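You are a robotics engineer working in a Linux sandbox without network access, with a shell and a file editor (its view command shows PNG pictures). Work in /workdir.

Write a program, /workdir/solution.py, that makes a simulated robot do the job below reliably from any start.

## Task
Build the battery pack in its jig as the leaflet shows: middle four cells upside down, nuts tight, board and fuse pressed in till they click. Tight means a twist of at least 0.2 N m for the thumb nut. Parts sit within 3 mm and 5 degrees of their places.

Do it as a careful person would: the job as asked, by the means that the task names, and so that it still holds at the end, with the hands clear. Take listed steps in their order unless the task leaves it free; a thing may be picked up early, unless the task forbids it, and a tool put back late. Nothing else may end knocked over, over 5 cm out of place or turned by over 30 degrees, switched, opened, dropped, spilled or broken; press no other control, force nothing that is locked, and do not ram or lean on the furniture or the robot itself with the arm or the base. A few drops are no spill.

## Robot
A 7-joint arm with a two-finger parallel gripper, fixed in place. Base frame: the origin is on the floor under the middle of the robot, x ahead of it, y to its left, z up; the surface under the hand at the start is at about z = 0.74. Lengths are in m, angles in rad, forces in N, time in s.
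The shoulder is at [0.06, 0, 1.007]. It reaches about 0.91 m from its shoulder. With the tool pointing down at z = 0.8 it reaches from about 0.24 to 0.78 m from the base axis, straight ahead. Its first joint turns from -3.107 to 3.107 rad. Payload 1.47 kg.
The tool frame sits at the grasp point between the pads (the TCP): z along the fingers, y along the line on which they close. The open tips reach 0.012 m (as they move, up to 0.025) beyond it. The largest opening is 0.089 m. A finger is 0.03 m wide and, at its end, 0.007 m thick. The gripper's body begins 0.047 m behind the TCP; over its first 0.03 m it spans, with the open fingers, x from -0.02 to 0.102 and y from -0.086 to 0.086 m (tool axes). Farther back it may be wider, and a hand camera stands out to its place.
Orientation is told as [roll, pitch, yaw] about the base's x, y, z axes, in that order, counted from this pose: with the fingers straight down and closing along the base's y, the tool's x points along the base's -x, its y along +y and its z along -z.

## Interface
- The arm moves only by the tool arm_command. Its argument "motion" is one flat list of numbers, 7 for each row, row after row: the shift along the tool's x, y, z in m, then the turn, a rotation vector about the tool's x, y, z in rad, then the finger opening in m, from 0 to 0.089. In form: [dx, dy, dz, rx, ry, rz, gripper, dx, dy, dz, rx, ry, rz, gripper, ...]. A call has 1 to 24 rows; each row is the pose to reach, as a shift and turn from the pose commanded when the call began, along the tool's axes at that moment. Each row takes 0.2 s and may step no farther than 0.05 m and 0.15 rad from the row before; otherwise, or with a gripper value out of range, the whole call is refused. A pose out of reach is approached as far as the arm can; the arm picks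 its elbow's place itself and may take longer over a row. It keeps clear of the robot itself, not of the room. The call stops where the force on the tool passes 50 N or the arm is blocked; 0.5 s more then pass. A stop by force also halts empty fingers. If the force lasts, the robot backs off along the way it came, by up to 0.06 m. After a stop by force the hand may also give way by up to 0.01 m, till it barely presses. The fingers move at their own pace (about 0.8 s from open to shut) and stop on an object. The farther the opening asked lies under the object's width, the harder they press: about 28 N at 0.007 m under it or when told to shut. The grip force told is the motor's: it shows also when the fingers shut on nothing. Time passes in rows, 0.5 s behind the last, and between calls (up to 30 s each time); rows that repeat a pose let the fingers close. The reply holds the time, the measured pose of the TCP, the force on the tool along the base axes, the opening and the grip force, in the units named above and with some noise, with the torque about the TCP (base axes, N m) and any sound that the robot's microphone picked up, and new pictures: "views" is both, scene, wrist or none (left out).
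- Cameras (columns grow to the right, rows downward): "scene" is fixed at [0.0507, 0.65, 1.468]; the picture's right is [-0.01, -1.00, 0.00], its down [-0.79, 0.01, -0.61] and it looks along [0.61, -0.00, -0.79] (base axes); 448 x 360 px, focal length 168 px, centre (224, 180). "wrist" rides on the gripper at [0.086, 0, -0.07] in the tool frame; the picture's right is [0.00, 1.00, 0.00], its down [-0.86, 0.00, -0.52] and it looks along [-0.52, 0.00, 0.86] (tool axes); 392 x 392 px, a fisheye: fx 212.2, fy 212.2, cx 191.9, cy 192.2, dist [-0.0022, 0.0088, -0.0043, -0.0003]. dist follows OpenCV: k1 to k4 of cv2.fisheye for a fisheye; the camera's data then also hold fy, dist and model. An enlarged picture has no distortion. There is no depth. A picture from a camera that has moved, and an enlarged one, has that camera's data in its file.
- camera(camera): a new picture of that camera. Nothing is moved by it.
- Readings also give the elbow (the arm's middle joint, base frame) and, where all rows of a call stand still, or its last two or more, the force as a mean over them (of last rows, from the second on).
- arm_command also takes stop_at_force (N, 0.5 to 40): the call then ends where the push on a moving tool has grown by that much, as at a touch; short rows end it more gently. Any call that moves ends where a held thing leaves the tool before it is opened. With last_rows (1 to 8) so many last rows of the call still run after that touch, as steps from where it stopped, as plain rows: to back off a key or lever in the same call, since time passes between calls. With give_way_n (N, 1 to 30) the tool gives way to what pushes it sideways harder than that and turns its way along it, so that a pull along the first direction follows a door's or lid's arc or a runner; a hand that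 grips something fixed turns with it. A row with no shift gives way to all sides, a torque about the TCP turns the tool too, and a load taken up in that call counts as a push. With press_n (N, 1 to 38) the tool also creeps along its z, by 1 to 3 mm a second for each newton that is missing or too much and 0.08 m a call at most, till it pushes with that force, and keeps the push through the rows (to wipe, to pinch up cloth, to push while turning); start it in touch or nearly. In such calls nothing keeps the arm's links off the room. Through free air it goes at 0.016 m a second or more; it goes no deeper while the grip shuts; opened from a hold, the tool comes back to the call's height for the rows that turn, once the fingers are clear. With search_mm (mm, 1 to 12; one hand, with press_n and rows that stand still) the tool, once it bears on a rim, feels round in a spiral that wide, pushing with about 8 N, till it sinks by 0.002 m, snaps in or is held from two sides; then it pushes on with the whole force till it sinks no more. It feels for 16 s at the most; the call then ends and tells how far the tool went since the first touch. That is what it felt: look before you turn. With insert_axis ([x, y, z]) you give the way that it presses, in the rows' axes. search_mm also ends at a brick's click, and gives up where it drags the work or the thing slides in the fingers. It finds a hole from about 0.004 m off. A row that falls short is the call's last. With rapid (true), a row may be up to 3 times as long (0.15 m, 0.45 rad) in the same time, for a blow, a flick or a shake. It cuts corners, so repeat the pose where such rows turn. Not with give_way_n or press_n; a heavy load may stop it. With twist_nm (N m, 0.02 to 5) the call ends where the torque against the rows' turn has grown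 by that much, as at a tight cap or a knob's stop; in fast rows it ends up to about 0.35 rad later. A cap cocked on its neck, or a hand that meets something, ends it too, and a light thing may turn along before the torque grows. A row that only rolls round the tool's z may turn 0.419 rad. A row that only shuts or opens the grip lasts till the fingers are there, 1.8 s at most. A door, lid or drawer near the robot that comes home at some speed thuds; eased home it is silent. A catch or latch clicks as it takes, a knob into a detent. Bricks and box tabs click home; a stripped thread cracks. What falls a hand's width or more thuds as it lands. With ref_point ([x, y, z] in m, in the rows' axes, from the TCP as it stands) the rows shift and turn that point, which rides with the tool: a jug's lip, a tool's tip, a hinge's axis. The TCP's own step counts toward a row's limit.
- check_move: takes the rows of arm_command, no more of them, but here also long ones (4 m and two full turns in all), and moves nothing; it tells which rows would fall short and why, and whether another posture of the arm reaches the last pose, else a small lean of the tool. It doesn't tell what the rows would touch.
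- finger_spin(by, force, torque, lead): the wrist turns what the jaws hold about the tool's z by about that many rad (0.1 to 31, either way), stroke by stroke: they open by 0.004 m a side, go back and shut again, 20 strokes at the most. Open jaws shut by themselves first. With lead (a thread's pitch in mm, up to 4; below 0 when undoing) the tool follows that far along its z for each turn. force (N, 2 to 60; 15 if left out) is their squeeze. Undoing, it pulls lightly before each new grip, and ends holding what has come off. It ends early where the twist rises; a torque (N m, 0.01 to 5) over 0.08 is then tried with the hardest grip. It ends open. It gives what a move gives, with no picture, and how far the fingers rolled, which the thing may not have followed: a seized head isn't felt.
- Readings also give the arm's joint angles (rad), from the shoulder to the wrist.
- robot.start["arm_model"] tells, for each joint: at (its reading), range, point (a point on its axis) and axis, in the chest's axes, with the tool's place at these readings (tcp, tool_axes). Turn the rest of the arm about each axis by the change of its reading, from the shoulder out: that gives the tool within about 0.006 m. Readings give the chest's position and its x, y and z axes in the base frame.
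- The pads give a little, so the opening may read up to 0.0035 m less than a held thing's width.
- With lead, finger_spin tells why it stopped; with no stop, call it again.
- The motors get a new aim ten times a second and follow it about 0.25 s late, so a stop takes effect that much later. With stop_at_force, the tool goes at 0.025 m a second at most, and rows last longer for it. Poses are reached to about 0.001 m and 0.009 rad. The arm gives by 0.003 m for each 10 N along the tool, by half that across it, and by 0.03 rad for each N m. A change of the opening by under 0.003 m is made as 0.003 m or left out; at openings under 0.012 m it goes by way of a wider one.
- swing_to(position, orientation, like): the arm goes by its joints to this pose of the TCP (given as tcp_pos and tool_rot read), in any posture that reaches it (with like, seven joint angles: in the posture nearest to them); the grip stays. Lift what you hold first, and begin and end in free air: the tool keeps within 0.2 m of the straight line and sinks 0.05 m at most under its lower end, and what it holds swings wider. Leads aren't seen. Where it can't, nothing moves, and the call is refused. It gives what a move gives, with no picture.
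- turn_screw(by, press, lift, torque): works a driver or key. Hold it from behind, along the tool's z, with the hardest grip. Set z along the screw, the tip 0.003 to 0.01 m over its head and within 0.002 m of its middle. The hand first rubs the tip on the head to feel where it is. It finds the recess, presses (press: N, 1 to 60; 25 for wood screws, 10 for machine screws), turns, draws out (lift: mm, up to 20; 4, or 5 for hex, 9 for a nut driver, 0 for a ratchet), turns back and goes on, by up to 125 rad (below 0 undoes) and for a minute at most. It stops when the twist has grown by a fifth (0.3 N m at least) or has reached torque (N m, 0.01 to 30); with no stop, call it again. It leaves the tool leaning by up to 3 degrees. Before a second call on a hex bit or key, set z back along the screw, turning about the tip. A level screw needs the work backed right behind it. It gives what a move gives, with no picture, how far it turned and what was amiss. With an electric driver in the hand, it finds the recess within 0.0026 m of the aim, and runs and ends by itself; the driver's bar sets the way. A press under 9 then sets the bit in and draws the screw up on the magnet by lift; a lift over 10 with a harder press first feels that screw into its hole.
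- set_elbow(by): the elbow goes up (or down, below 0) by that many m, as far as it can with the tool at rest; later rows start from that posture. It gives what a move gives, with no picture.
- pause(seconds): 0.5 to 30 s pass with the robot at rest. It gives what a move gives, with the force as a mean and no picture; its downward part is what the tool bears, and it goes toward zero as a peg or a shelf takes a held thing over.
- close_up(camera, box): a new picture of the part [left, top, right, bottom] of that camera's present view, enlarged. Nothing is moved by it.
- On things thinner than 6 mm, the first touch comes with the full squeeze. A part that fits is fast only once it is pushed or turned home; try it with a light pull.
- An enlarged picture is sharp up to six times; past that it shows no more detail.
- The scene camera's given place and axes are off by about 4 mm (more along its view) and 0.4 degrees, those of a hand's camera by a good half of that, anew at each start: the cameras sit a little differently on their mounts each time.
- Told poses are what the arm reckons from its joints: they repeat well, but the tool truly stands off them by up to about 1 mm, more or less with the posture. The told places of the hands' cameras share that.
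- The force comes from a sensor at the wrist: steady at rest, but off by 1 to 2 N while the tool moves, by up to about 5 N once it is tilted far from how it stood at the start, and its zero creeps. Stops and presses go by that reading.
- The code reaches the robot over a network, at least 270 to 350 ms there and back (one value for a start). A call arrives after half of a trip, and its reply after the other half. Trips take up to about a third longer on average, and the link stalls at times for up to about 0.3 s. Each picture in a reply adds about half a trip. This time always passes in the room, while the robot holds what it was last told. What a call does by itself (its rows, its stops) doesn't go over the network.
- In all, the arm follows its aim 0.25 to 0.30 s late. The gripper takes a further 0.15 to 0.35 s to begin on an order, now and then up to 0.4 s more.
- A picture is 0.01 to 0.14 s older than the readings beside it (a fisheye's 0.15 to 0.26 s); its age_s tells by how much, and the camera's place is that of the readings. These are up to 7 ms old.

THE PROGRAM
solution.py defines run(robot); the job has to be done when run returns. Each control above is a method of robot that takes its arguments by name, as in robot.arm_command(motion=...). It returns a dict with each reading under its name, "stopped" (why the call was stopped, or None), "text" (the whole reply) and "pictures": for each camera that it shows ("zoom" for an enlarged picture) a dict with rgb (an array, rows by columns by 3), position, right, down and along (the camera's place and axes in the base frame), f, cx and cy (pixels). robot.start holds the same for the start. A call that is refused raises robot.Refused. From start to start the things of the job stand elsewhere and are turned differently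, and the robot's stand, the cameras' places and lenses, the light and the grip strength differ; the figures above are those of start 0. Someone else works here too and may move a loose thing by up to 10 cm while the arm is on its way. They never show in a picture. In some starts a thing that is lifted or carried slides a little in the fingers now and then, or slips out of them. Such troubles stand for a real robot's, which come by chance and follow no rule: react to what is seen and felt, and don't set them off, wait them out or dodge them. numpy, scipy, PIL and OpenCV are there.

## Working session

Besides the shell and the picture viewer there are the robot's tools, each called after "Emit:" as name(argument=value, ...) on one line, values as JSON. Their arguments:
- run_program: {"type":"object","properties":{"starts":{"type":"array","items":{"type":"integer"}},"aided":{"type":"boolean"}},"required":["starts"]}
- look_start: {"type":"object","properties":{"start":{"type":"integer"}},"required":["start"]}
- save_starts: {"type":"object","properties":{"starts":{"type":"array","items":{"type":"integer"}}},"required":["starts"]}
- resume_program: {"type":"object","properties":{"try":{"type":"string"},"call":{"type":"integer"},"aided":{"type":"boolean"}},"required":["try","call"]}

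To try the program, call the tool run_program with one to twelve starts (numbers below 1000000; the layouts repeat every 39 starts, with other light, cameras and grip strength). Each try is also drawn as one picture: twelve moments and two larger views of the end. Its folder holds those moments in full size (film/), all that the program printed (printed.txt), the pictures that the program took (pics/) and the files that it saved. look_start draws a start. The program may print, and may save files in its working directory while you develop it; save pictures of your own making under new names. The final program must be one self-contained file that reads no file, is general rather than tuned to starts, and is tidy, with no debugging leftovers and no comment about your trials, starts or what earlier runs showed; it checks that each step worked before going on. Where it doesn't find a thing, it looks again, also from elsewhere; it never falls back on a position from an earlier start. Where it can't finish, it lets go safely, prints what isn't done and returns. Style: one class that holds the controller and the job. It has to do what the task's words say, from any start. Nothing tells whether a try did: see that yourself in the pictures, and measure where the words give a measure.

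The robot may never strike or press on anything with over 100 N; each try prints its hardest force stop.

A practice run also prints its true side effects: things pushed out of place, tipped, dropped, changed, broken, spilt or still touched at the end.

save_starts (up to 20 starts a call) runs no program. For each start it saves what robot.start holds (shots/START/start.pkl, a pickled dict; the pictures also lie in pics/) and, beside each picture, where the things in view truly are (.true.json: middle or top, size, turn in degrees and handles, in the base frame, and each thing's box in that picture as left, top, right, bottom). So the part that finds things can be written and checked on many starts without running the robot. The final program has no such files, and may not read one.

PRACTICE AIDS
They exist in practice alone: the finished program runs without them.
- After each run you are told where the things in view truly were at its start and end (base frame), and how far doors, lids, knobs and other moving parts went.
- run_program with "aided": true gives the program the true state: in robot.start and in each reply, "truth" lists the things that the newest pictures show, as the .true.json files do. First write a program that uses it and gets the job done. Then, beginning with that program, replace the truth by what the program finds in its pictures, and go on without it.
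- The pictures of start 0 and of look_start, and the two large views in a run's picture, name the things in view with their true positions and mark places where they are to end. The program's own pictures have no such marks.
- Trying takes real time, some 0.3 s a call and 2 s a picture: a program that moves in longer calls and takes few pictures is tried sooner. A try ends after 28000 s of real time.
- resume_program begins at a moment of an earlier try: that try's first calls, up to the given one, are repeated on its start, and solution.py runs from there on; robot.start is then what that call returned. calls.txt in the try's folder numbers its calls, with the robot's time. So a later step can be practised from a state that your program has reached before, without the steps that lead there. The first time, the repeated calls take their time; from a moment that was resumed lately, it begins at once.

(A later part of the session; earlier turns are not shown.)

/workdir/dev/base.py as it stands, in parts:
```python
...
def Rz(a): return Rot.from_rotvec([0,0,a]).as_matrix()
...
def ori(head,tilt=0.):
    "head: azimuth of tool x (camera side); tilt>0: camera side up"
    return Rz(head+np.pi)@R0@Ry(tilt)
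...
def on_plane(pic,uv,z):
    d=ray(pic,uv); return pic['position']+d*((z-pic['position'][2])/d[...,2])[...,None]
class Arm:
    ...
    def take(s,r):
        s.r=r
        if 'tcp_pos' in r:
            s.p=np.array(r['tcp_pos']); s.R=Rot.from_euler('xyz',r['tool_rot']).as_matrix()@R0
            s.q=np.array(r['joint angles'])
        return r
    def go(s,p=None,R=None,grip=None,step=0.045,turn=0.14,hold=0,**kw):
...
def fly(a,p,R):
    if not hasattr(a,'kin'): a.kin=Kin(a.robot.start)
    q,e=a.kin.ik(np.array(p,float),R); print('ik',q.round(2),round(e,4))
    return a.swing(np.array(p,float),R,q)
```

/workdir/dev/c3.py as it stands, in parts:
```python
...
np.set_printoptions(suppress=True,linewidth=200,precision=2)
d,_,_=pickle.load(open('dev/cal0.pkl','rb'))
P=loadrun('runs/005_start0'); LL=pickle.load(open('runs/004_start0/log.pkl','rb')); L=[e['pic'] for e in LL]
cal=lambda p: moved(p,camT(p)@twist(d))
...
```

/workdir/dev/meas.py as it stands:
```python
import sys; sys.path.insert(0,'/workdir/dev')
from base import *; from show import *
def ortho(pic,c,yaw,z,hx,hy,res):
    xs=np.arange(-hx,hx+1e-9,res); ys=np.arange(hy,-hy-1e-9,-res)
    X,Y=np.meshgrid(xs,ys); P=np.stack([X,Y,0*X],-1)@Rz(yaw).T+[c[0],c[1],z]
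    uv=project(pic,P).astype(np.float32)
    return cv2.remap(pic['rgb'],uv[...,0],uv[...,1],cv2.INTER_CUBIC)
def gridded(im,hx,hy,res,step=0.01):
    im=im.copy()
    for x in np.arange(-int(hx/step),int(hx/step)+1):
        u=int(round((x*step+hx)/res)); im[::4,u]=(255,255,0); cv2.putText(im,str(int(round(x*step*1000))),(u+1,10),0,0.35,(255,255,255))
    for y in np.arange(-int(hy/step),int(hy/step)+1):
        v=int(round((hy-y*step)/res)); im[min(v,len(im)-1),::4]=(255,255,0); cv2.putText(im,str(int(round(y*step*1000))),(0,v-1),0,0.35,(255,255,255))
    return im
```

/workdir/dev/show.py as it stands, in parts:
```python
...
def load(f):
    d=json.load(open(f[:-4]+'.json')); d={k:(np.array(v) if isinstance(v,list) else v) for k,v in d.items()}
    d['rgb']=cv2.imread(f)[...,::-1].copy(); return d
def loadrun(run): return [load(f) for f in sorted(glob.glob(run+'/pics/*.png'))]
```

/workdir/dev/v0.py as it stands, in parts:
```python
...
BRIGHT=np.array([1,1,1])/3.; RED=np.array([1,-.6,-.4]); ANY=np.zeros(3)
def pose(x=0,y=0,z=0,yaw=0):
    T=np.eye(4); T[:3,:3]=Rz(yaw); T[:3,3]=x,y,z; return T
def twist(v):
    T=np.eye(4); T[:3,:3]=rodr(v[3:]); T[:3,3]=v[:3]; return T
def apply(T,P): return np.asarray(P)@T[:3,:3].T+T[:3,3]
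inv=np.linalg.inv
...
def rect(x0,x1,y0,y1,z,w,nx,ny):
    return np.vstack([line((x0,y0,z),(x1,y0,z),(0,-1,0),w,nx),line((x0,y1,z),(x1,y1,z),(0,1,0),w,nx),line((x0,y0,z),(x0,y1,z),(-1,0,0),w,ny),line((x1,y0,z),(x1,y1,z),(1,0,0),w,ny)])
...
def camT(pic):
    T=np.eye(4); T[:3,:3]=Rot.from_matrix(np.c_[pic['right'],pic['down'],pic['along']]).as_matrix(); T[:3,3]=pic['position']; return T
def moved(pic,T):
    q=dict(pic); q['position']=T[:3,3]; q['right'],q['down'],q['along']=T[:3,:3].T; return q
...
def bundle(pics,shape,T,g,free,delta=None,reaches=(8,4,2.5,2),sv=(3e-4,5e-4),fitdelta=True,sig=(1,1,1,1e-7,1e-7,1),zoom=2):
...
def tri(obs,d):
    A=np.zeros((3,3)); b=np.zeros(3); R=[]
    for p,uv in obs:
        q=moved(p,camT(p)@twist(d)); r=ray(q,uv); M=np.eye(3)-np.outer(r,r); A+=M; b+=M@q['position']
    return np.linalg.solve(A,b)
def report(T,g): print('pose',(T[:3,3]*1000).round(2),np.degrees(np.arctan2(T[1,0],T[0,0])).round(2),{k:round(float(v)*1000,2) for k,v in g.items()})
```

View /workdir/pics/a.png

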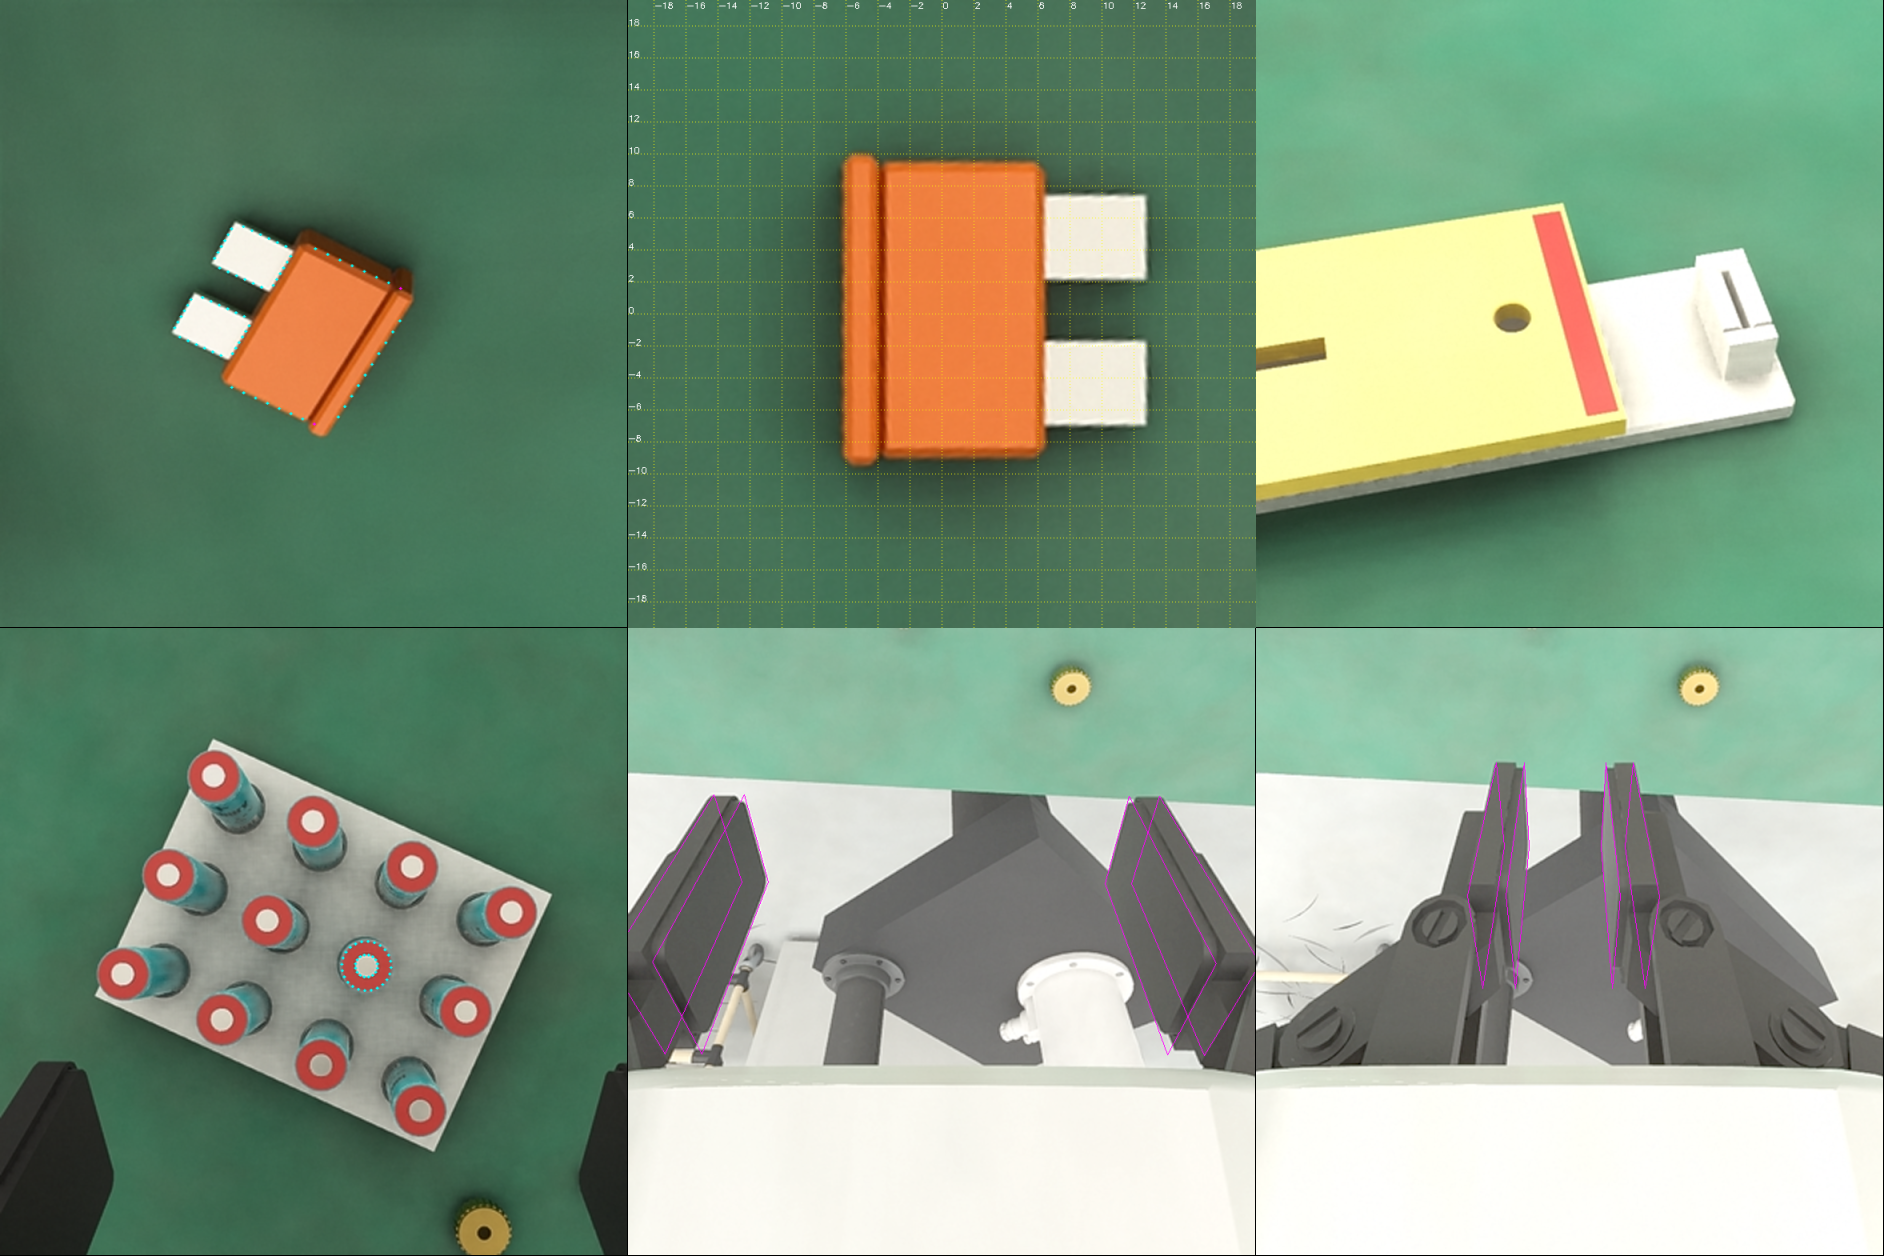

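```bash
cd /workdir
cat > dev/e3.py <<'EOF'
def run(robot):
    a=Arm(robot); np.set_printoptions(suppress=True,linewidth=200)
    H=np.array([0.392,0.381,0.92]); R=ori(np.pi/2)
    fly(a,H,R); cur=[np.zeros(3),0.]
    def to(*pts,**kw):
        rows=[]
        Rc=Rz(cur[1])@R
        for p in pts: rows+=[*(Rc.T@(np.array(p[:3])/1000-cur[0])),0,0,-(p[3]/1000-cur[1]),0.089]
        r=a.take(robot.arm_command(motion=[float(v) for v in rows],**kw)); cur[0]=np.array(pts[-1][:3])/1000; cur[1]=pts[-1][3]/1000
        e=lambda: np.r_[(a.p-H)*1000-pts[-1][:3],Rot.from_matrix(a.R@(Rz(cur[1])@R).T).as_rotvec()*1000].round(1)
        e1=e(); a.take(robot.pause(seconds=0.5)); print(pts[-1],len(pts),e1,e())
    to((0,0,0,0))
    for k in range(7): to((.3*k+.3,0,0,2*k+2))
    for k in range(5):
        t=(.3*k,.3*k,0,2*k); to((t[0]+4,t[1]+4,4,t[3]+30),t)
    for k in range(5):
        t=(.3*k,.3*k,0,2*k); u=(t[0]+3,t[1]+3,3,t[3]+20); to(u,u,u,t,t,t)
    for k in range(4):
        t=(.3*k,.3*k,0,2*k); u=(t[0]+20,t[1]+20,20,t[3]+100); to(u,t,t)
    to((.9,.9,-10,6),(.9,.9,-20,6),stop_at_force=5)
    to((.9,.9,-40,6),stop_at_force=5)
    to((0,0,0,0))
    P=np.array([0.15,0.45,0.74]); fly(a,P+[0,0,.1],ori(1.2)); a.go(P+[0,0,.05],grip=0.0,hold=5)
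    r=a.go(P+[0,0,.015],stop_at_force=3); print(r['text']); print(a.p)
    for k in range(2):
        r=a.take(robot.arm_command(motion=[0,0,0,0,0,0,0]*2)); print(a.p,r['contact_force'])
    r=a.take(robot.arm_command(motion=[0,0,-.02,0,0,0,0]*2)); print(a.p,r['contact_force'])
    r=a.take(robot.arm_command(motion=[0,0,0,0,0,0,0]*10,press_n=10)); print(r['text'])
    r=a.take(robot.arm_command(motion=[0,0,-.02,0,0,0,0]*2)); print(a.p,r['contact_force'])
    r=robot.check_move(motion=[0,0,-.02,0,0,0,0,0.6,0,0,0,0,0,0]); print(r)
EOF
cat dev/base.py dev/e3.py > solution.py
```

```text
(no output)
```

Emit:
run_program(starts=[0], aided=true)

```text
start 0: the program ran to its end; ended at 91 s after 60 calls; force stops 0; side effects: none; picture: runs/006_start0/film.png
truly, at the start (base frame, m): round cell middle [0.093, 0.596, 0.779], turned -106.0 degrees; round cell middle [0.127, 0.572, 0.779], turned -59.0 degrees; round cell middle [0.162, 0.547, 0.779], turned -12.0 degrees; round cell middle [0.196, 0.522, 0.779], turned -105.0 degrees; round cell middle [0.118, 0.63, 0.779], turned -58.0 degrees; round cell middle [0.152, 0.606, 0.779], turned -11.0 degrees; round cell middle [0.186, 0.581, 0.779], turned -104.0 degrees; round cell middle [0.22, 0.556, 0.779], turned -57.0 degrees; round cell middle [0.143, 0.664, 0.779], turned -10.0 degrees; round cell middle [0.177, 0.64, 0.779], turned -103.0 degrees; round cell middle [0.211, 0.615, 0.779], turned -56.0 degrees; round cell middle [0.245, 0.59, 0.779], turned -9.0 degrees; upper cell holder middle [0.539, 0.018, 0.747], turned 132.0 degrees; long copper strip middle [0.378, 0.516, 0.75], turned 134.0 degrees; short copper strip middle [0.393, 0.2, 0.75], turned -179.0 degrees; clamp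 lid middle [0.566, 0.155, 0.76], turned -38.0 degrees
truly, at the end (base frame, m): round cell middle [0.093, 0.596, 0.779], turned -106.0 degrees; round cell middle [0.127, 0.572, 0.779], turned -59.0 degrees; round cell middle [0.162, 0.547, 0.779], turned -12.0 degrees; round cell middle [0.196, 0.522, 0.779], turned -105.0 degrees; round cell middle [0.118, 0.63, 0.779], turned -58.0 degrees; round cell middle [0.152, 0.606, 0.779], turned -11.0 degrees; round cell middle [0.186, 0.581, 0.779], turned -104.0 degrees; round cell middle [0.22, 0.556, 0.779], turned -57.0 degrees; round cell middle [0.143, 0.664, 0.779], turned -10.0 degrees; round cell middle [0.177, 0.64, 0.779], turned -103.0 degrees; round cell middle [0.211, 0.615, 0.779], turned -56.0 degrees; round cell middle [0.245, 0.59, 0.779], turned -9.0 degrees; upper cell holder middle [0.539, 0.018, 0.747], turned 132.0 degrees; long copper strip middle [0.378, 0.516, 0.75], turned 134.0 degrees; short copper strip middle [0.393, 0.2, 0.75], turned -179.0 degrees; clamp lid middle [0.566, 0.155, 0.76], turned -38.0 degrees
clear posture reaches the last pose from here)', 'would fall short': 'row 2 (row 2: the arm is stretched; short by 0.332 m and 0.0 rad; no clear posture reaches the last pose from here)', 'truth': [{'name': 'round cell', 'centre': [0.093, 0.596, 0.779], 'size': [0.021, 0.021, 0.07], 'yaw': -106.0, 'tilt': 0, 'foot_top_z': [0.744, 0.814]}, {'name': 'round cell', 'centre': [0.127, 0.572, 0.779], 'size': [0.021, 0.021, 0.07], 'yaw': -59.0, 'tilt': 0, 'foot_top_z': [0.744, 0.814]}, {'name': 'round cell', 'centre': [0.162, 0.547, 0.779], 'size': [0.021, 0.021, 0.07], 'yaw': -12.0, 'tilt': 0, 'foot_top_z': [0.744, 0.814]}, {'name': 'round cell', 'centre': [0.196, 0.522, 0.779], 'size':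 [0.021, 0.021, 0.07], 'yaw': -105.0, 'tilt': 0, 'foot_top_z': [0.744, 0.814]}, {'name': 'round cell', 'centre': [0.118, 0.63, 0.779], 'size': [0.021, 0.021, 0.07], 'yaw': -58.0, 'tilt': 0, 'foot_top_z': [0.744, 0.814]}, {'name': 'round cell', 'centre': [0.152, 0.606, 0.779], 'size': [0.021, 0.021, 0.07], 'yaw': -11.0, 'tilt': 0, 'foot_top_z': [0.744, 0.814]}, {'name': 'round cell', 'centre': [0.186, 0.581, 0.779], 'size': [0.021, 0.021, 0.07], 'yaw': -104.0, 'tilt': 0, 'foot_top_z': [0.744, 0.814]}, {'name': 'round cell', 'centre': [0.22, 0.556, 0.779], 'size': [0.021, 0.021, 0.07], 'yaw': -57.0, 'tilt': 0, 'foot_top_z': [0.744, 0.814]}, {'name': 'round cell', 'centre': [0.143, 0.664, 0.779], 'size': [0.021, 0.021, 0.07], 'yaw': -10.0, 'tilt': 0, 'foot_top_z': [0.744, 0.814]}, {'name': 'round cell', 'centre': [0.177, 0.64, 0.779], 'size': [0.021, 0.021, 0.07], 'yaw': -103.0, 'tilt': 0, 'foot_top_z': [0.744, 0.814]}, {'name': 'round cell', 'centre': [0.211, 0.615, 0.779], 'size': [0.021, 0.021, 0.07], 'yaw': -56.0, 'tilt': 0, 'foot_top_z': [0.744, 0.814]}, {'name': 'round cell', 'centre': [0.245, 0.59, 0.779], 'size': [0.021, 0.021, 0.07], 'yaw': -9.0, 'tilt': 0, 'foot_top_z': [0.744, 0.814]}, {'name': 'upper cell holder', 'centre': [0.539, 0.018, 0.747], 'size': [0.224, 0.056, 0.014], 'yaw': 132.0, 'tilt': 0, 'foot_top_z': [0.74, 0.754]}, {'name': 'long copper strip', 'centre': [0.378, 0.516, 0.75], 'size': [0.096, 0.048, 0.02], 'yaw': 134.0, 'tilt': 0, 'foot_top_z': [0.74, 0.76]}, {'name': 'short copper strip', 'centre': [0.393, 0.2, 0.75], 'size': [0.046, 0.048, 0.02], 'yaw': -179.0, 'tilt': 0, 'foot_top_z': [0.74, 0.76]}, {'name': 'clamp lid', 'centre': [0.566, 0.155, 0.76], 'size': [0.224, 0.056, 0.005], 'yaw': -38.0, 'tilt': 0, 'foot_top_z': [0.758, 0.763]}], 'pictures':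 {}}
```

```bash
cd /workdir; d=$(ls -d runs/* | tail -1); head -32 $d/printed.txt | cut -c1-170
```

```text
ik [ 0.85  0.16 -0.    1.98 -0.    1.   -0.72] 0.0
swing t=2.9 err mm [-0.7  0.   0.7] rot [ 0.      0.     -0.0002] [ 0.841  0.162  0.014  1.981 -0.002  0.998 -0.716] 
(0, 0, 0, 0) 1 [ 0.3  0.  -0.5  0.   2.  -0.2] [ 0.4  0.1 -0.3  0.   0.  -0.2]
(0.3, 0, 0, 2) 1 [ 0.1  0.1 -0.3  0.   0.  -2.2] [ 0.1  0.1 -0.3  0.   0.  -2.2]
(0.6, 0, 0, 4) 1 [-0.2  0.1 -0.3  0.   0.  -4.2] [-0.2  0.1 -0.3  0.   0.  -4.2]
(0.8999999999999999, 0, 0, 6) 1 [-0.5  0.1 -0.3  0.   0.  -6.2] [-0.5  0.1 -0.3  0.   0.  -6.2]
(1.2, 0, 0, 8) 1 [ 0.2  0.  -0.3  0.   0.   0.8] [ 0.1  0.  -0.3  0.   0.   0.8]
(1.5, 0, 0, 10) 1 [-0.2  0.  -0.3  0.   0.  -1.2] [-0.2  0.  -0.3  0.   0.  -1.2]
(1.8, 0, 0, 12) 1 [-0.5  0.  -0.3  0.   0.  -3.2] [-0.5  0.  -0.3  0.   0.  -3.2]
(2.0999999999999996, 0, 0, 14) 1 [ 0.5  0.1 -0.4  0.   0.  -5.2] [ 0.5  0.2 -0.4  0.   0.  -5.2]
(0.0, 0.0, 0, 0) 2 [ 0.5  0.5  0.1 -2.   2.  -0.2] [ 0.6  0.4  0.1 -2.   2.  -0.2]
(0.3, 0.3, 0, 2) 2 [ 0.3  0.4  0.3 -0.   2.  -0.2] [ 0.3  0.3  0.2 -0.   2.  -0.2]
(0.6, 0.6, 0, 4) 2 [ 0.3  0.3 -0.3  0.   0.  -4.2] [ 0.3  0.2 -0.2  0.   0.  -2.2]
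(0.8999999999999999, 0.8999999999999999, 0, 6) 2 [-0.1  0.1  0.3  2.   0.   0.8] [-0.2 -0.1  0.   0.   0.   0.8]
(1.2, 1.2, 0, 8) 2 [ 0.4  0.6 -0.1  2.   0.  -1.2] [ 0.3  0.6 -0.1  2.   0.  -1.2]
(0.0, 0.0, 0, 0) 6 [-0.2 -0.2 -0.3  2.  -0.  -2.2] [-0.1 -0.2 -0.3  2.  -0.  -2.2]
(0.3, 0.3, 0, 2) 6 [-0.4 -0.5 -0.2  0.   0.  -4.2] [-0.4 -0.5 -0.2  0.   0.  -4.2]
(0.6, 0.6, 0, 4) 6 [ 0.2 -0.3  0.   0.   0.  -0.2] [ 0.2 -0.3  0.   0.   0.  -0.2]
(0.8999999999999999, 0.8999999999999999, 0, 6) 6 [-0.3  0.7  0.4  0.   0.  -2.2] [-0.2 -0.3  0.3  0.   0.  -2.2]
(1.2, 1.2, 0, 8) 6 [-0.5 -0.3  0.3  0.   0.   0.8] [-0.4 -0.3  0.3  0.   0.   0.8]
(0.0, 0.0, 0, 0) 3 [ 0.   0.2  0.5  2.  -2.  -2.2] [ 0.   0.2  0.4  2.  -2.  -2.2]
(0.3, 0.3, 0, 2) 3 [-0.3 -0.2  0.2  0.   0.  -0.2] [-0.3 -0.2  0.1 -0.   2.  -0.2]
(0.6, 0.6, 0, 4) 3 [-0.  -0.5 -0.2  0.   0.  -0.2] [-0.  -0.4 -0.1  0.   0.  -0.2]
(0.8999999999999999, 0.8999999999999999, 0, 6) 3 [-0.2 -0.3 -0.2  0.   0.  -2.2] [-0.3 -0.1 -0.2  0.   0.  -2.2]
(0.9, 0.9, -20, 6) 2 [-0.1 -0.2 -0.4 -0.   2.  -2.2] [ 0.  -0.1 -0.1  0.   0.  -2.2]
(0.9, 0.9, -40, 6) 1 [-0.3 -0.4 -0.5 -0.   2.  -2.2] [-0.1 -0.2 -0.   0.   0.  -2.2]
(0, 0, 0, 0) 1 [ 0.  -0.3  0.1  2.  -0.  -0.2] [ 0.  -0.3  0.1  0.   2.  -3.2]
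ik [ 1.37  0.15 -0.    2.26 -0.    0.74  0.17] 0.0
swing t=77.7 err mm [-0.5  0.3  0.1] rot [ 0.0019 -0.0007  0.0046] [ 1.299  0.15   0.077  2.257 -0.017  0.733  0.183] 
go t=80.0 err mm [ 0.  -0.6 -0.3] rot [-0.003   0.0033 -0.006 ] F [-0.1, -0.3, 0.0] gap 0.0 22.2 q [ 1.292  0.262  0.079  2.283 -0.033  0.599  0.197] 
go t=82.3 err mm [ 1.1 -0.3  8.9] rot [0. 0. 0.] F [0.0, -0.5, 1.3] gap 0.0 23.1 q [ 1.337  0.326  0.033  2.286 -0.019  0.531  0.185] stopped in row 1: the force on the t
t: 82.3
```

```bash
cd /workdir; d=$(ls -d runs/* | tail -1); tail -n +32 $d/printed.txt | cut -c1-330 | grep -v chest
```

```text
t: 82.3
tcp_pos: [0.1511, 0.4497, 0.7639]
tool_rot: [-0.002, -0.002, -1.943]
contact_force: [0.0, -0.5, 1.3]
ft_torque: [0.0, -0.01, 0.0]
finger_gap: 0.0
gripper_force: 23.1
joint angles: [1.337, 0.326, 0.033, 2.286, -0.019, 0.531, 0.185]
elbow: [0.092, 0.1401, 1.2681]
joints allow a turn about the tool's z of: [3.142, -4.014]
stopped in row 1: the force on the tool changed by as much as was asked; the commanded pose now lies on the row's line, as far along as the tool got
[0.1511 0.4497 0.7639]
[0.151  0.4498 0.7639] [0.1, -0.2, 0.3]
[0.151  0.4498 0.7639] [0.0, 0.1, 0.3]
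[0.1507 0.4503 0.7843] [-0.2, 0.0, -0.2]
t: 89.3
tcp_pos: [0.1508, 0.4507, 0.764]
tool_rot: [-0.002, 0.0, -1.943]
contact_force: [-0.7, -2.5, 8.1]
mean force: [-0.57, -2.08, 5.51]
ft_torque: [-0.07, 0.02, -0.01]
finger_gap: 0.0
gripper_force: 22.9
joint angles: [1.33, 0.328, 0.04, 2.285, -0.024, 0.529, 0.188]
elbow: [0.092, 0.1409, 1.267]
joints allow a turn about the tool's z of: [3.142, -4.014]
[0.1508 0.4493 0.7794] [-0.1, 0.1, -0.1]
{'stopped': None, 'text': 'would fall short: row 2 (row 2: the arm is stretched; short by 0.332 m and 0.0 rad; no clear posture reaches the last pose from here)', 'would fall short': 'row 2 (row 2: the arm is stretched; short by 0.332 m and 0.0 rad; no clear posture reaches the last pose from here)', 'truth': [{'name': 'round ce
```

```bash
cd /workdir
cat > dev/c4.py <<'EOF'
from v0 import *
np.set_printoptions(suppress=True,linewidth=200,precision=3)
d,_,_=pickle.load(open('dev/cal0.pkl','rb'))
P=loadrun('runs/005_start0'); LL=pickle.load(open('runs/004_start0/log.pkl','rb')); L=[e['pic'] for e in LL]; Z=loadrun('runs/003_start0')
cal=lambda p: moved(p,camT(p)@twist(d))
def tray(eye,g): return rect(-g['hx'],g['hx'],-g['hy'],g['hy'],g['z'],BRIGHT,20,20)
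g=dict(hx=.086,hy=.065,z=.762)
_,T,g,e,ims=bundle([L[62],L[61],P[22],P[1],P[4]],tray,pose(.169,.593,0,np.radians(-35.7)),g,g,d,(8,4,2.5,2,2),fitdelta=False,sig=(1,1,1e-7,1e-7,1e-7,1)); report(T,g)
w=cal(L[0]); bl=on_plane(cal(L[9]),np.array([494-431,1143-862])/1.1,.74); br=on_plane(cal(L[12]),np.array([246,1583-1293])/1.1,.74); print(bl,br,np.linalg.norm(br-bl))
sc=Z[2]
for obs in ([(cal(L[1]),np.array([460-431,80])/1.1),(sc,np.array([92,392])/2)],[(cal(L[4]),np.array([305,545-431])/1.1),(sc,np.array([682,54])/2)]):
    t=tri(obs,np.zeros(6)); u=(br-bl)/np.linalg.norm(br-bl); print(t,(t-bl)@u,(t-bl)@np.cross([0,0,1],u))
t=tri([(cal(P[43]),np.array([350,1598-1410+35])/1.2),(cal(L[26]),np.array([703-372,461-372])/.95)],np.zeros(6)); print(t,apply(inv(pose(.5662,.1556,0,np.radians(-37.62))),t))
EOF
python3 dev/c4.py
```

```text
pose [168.49 593.97  -0.  ] -35.78 {'hx': 87.43, 'hy': 66.32, 'z': 761.07}
[0.372 0.681 0.74 ] [0.655 0.357 0.74 ] 0.4299394428079944
[0.486 0.772 1.007] 0.005987587225895142 0.14543916654792421
[0.757 0.454 1.007] 0.4240920301201554 0.14005513216055446
[0.692 0.044 0.63 ] [ 0.168 -0.011  0.63 ]
```

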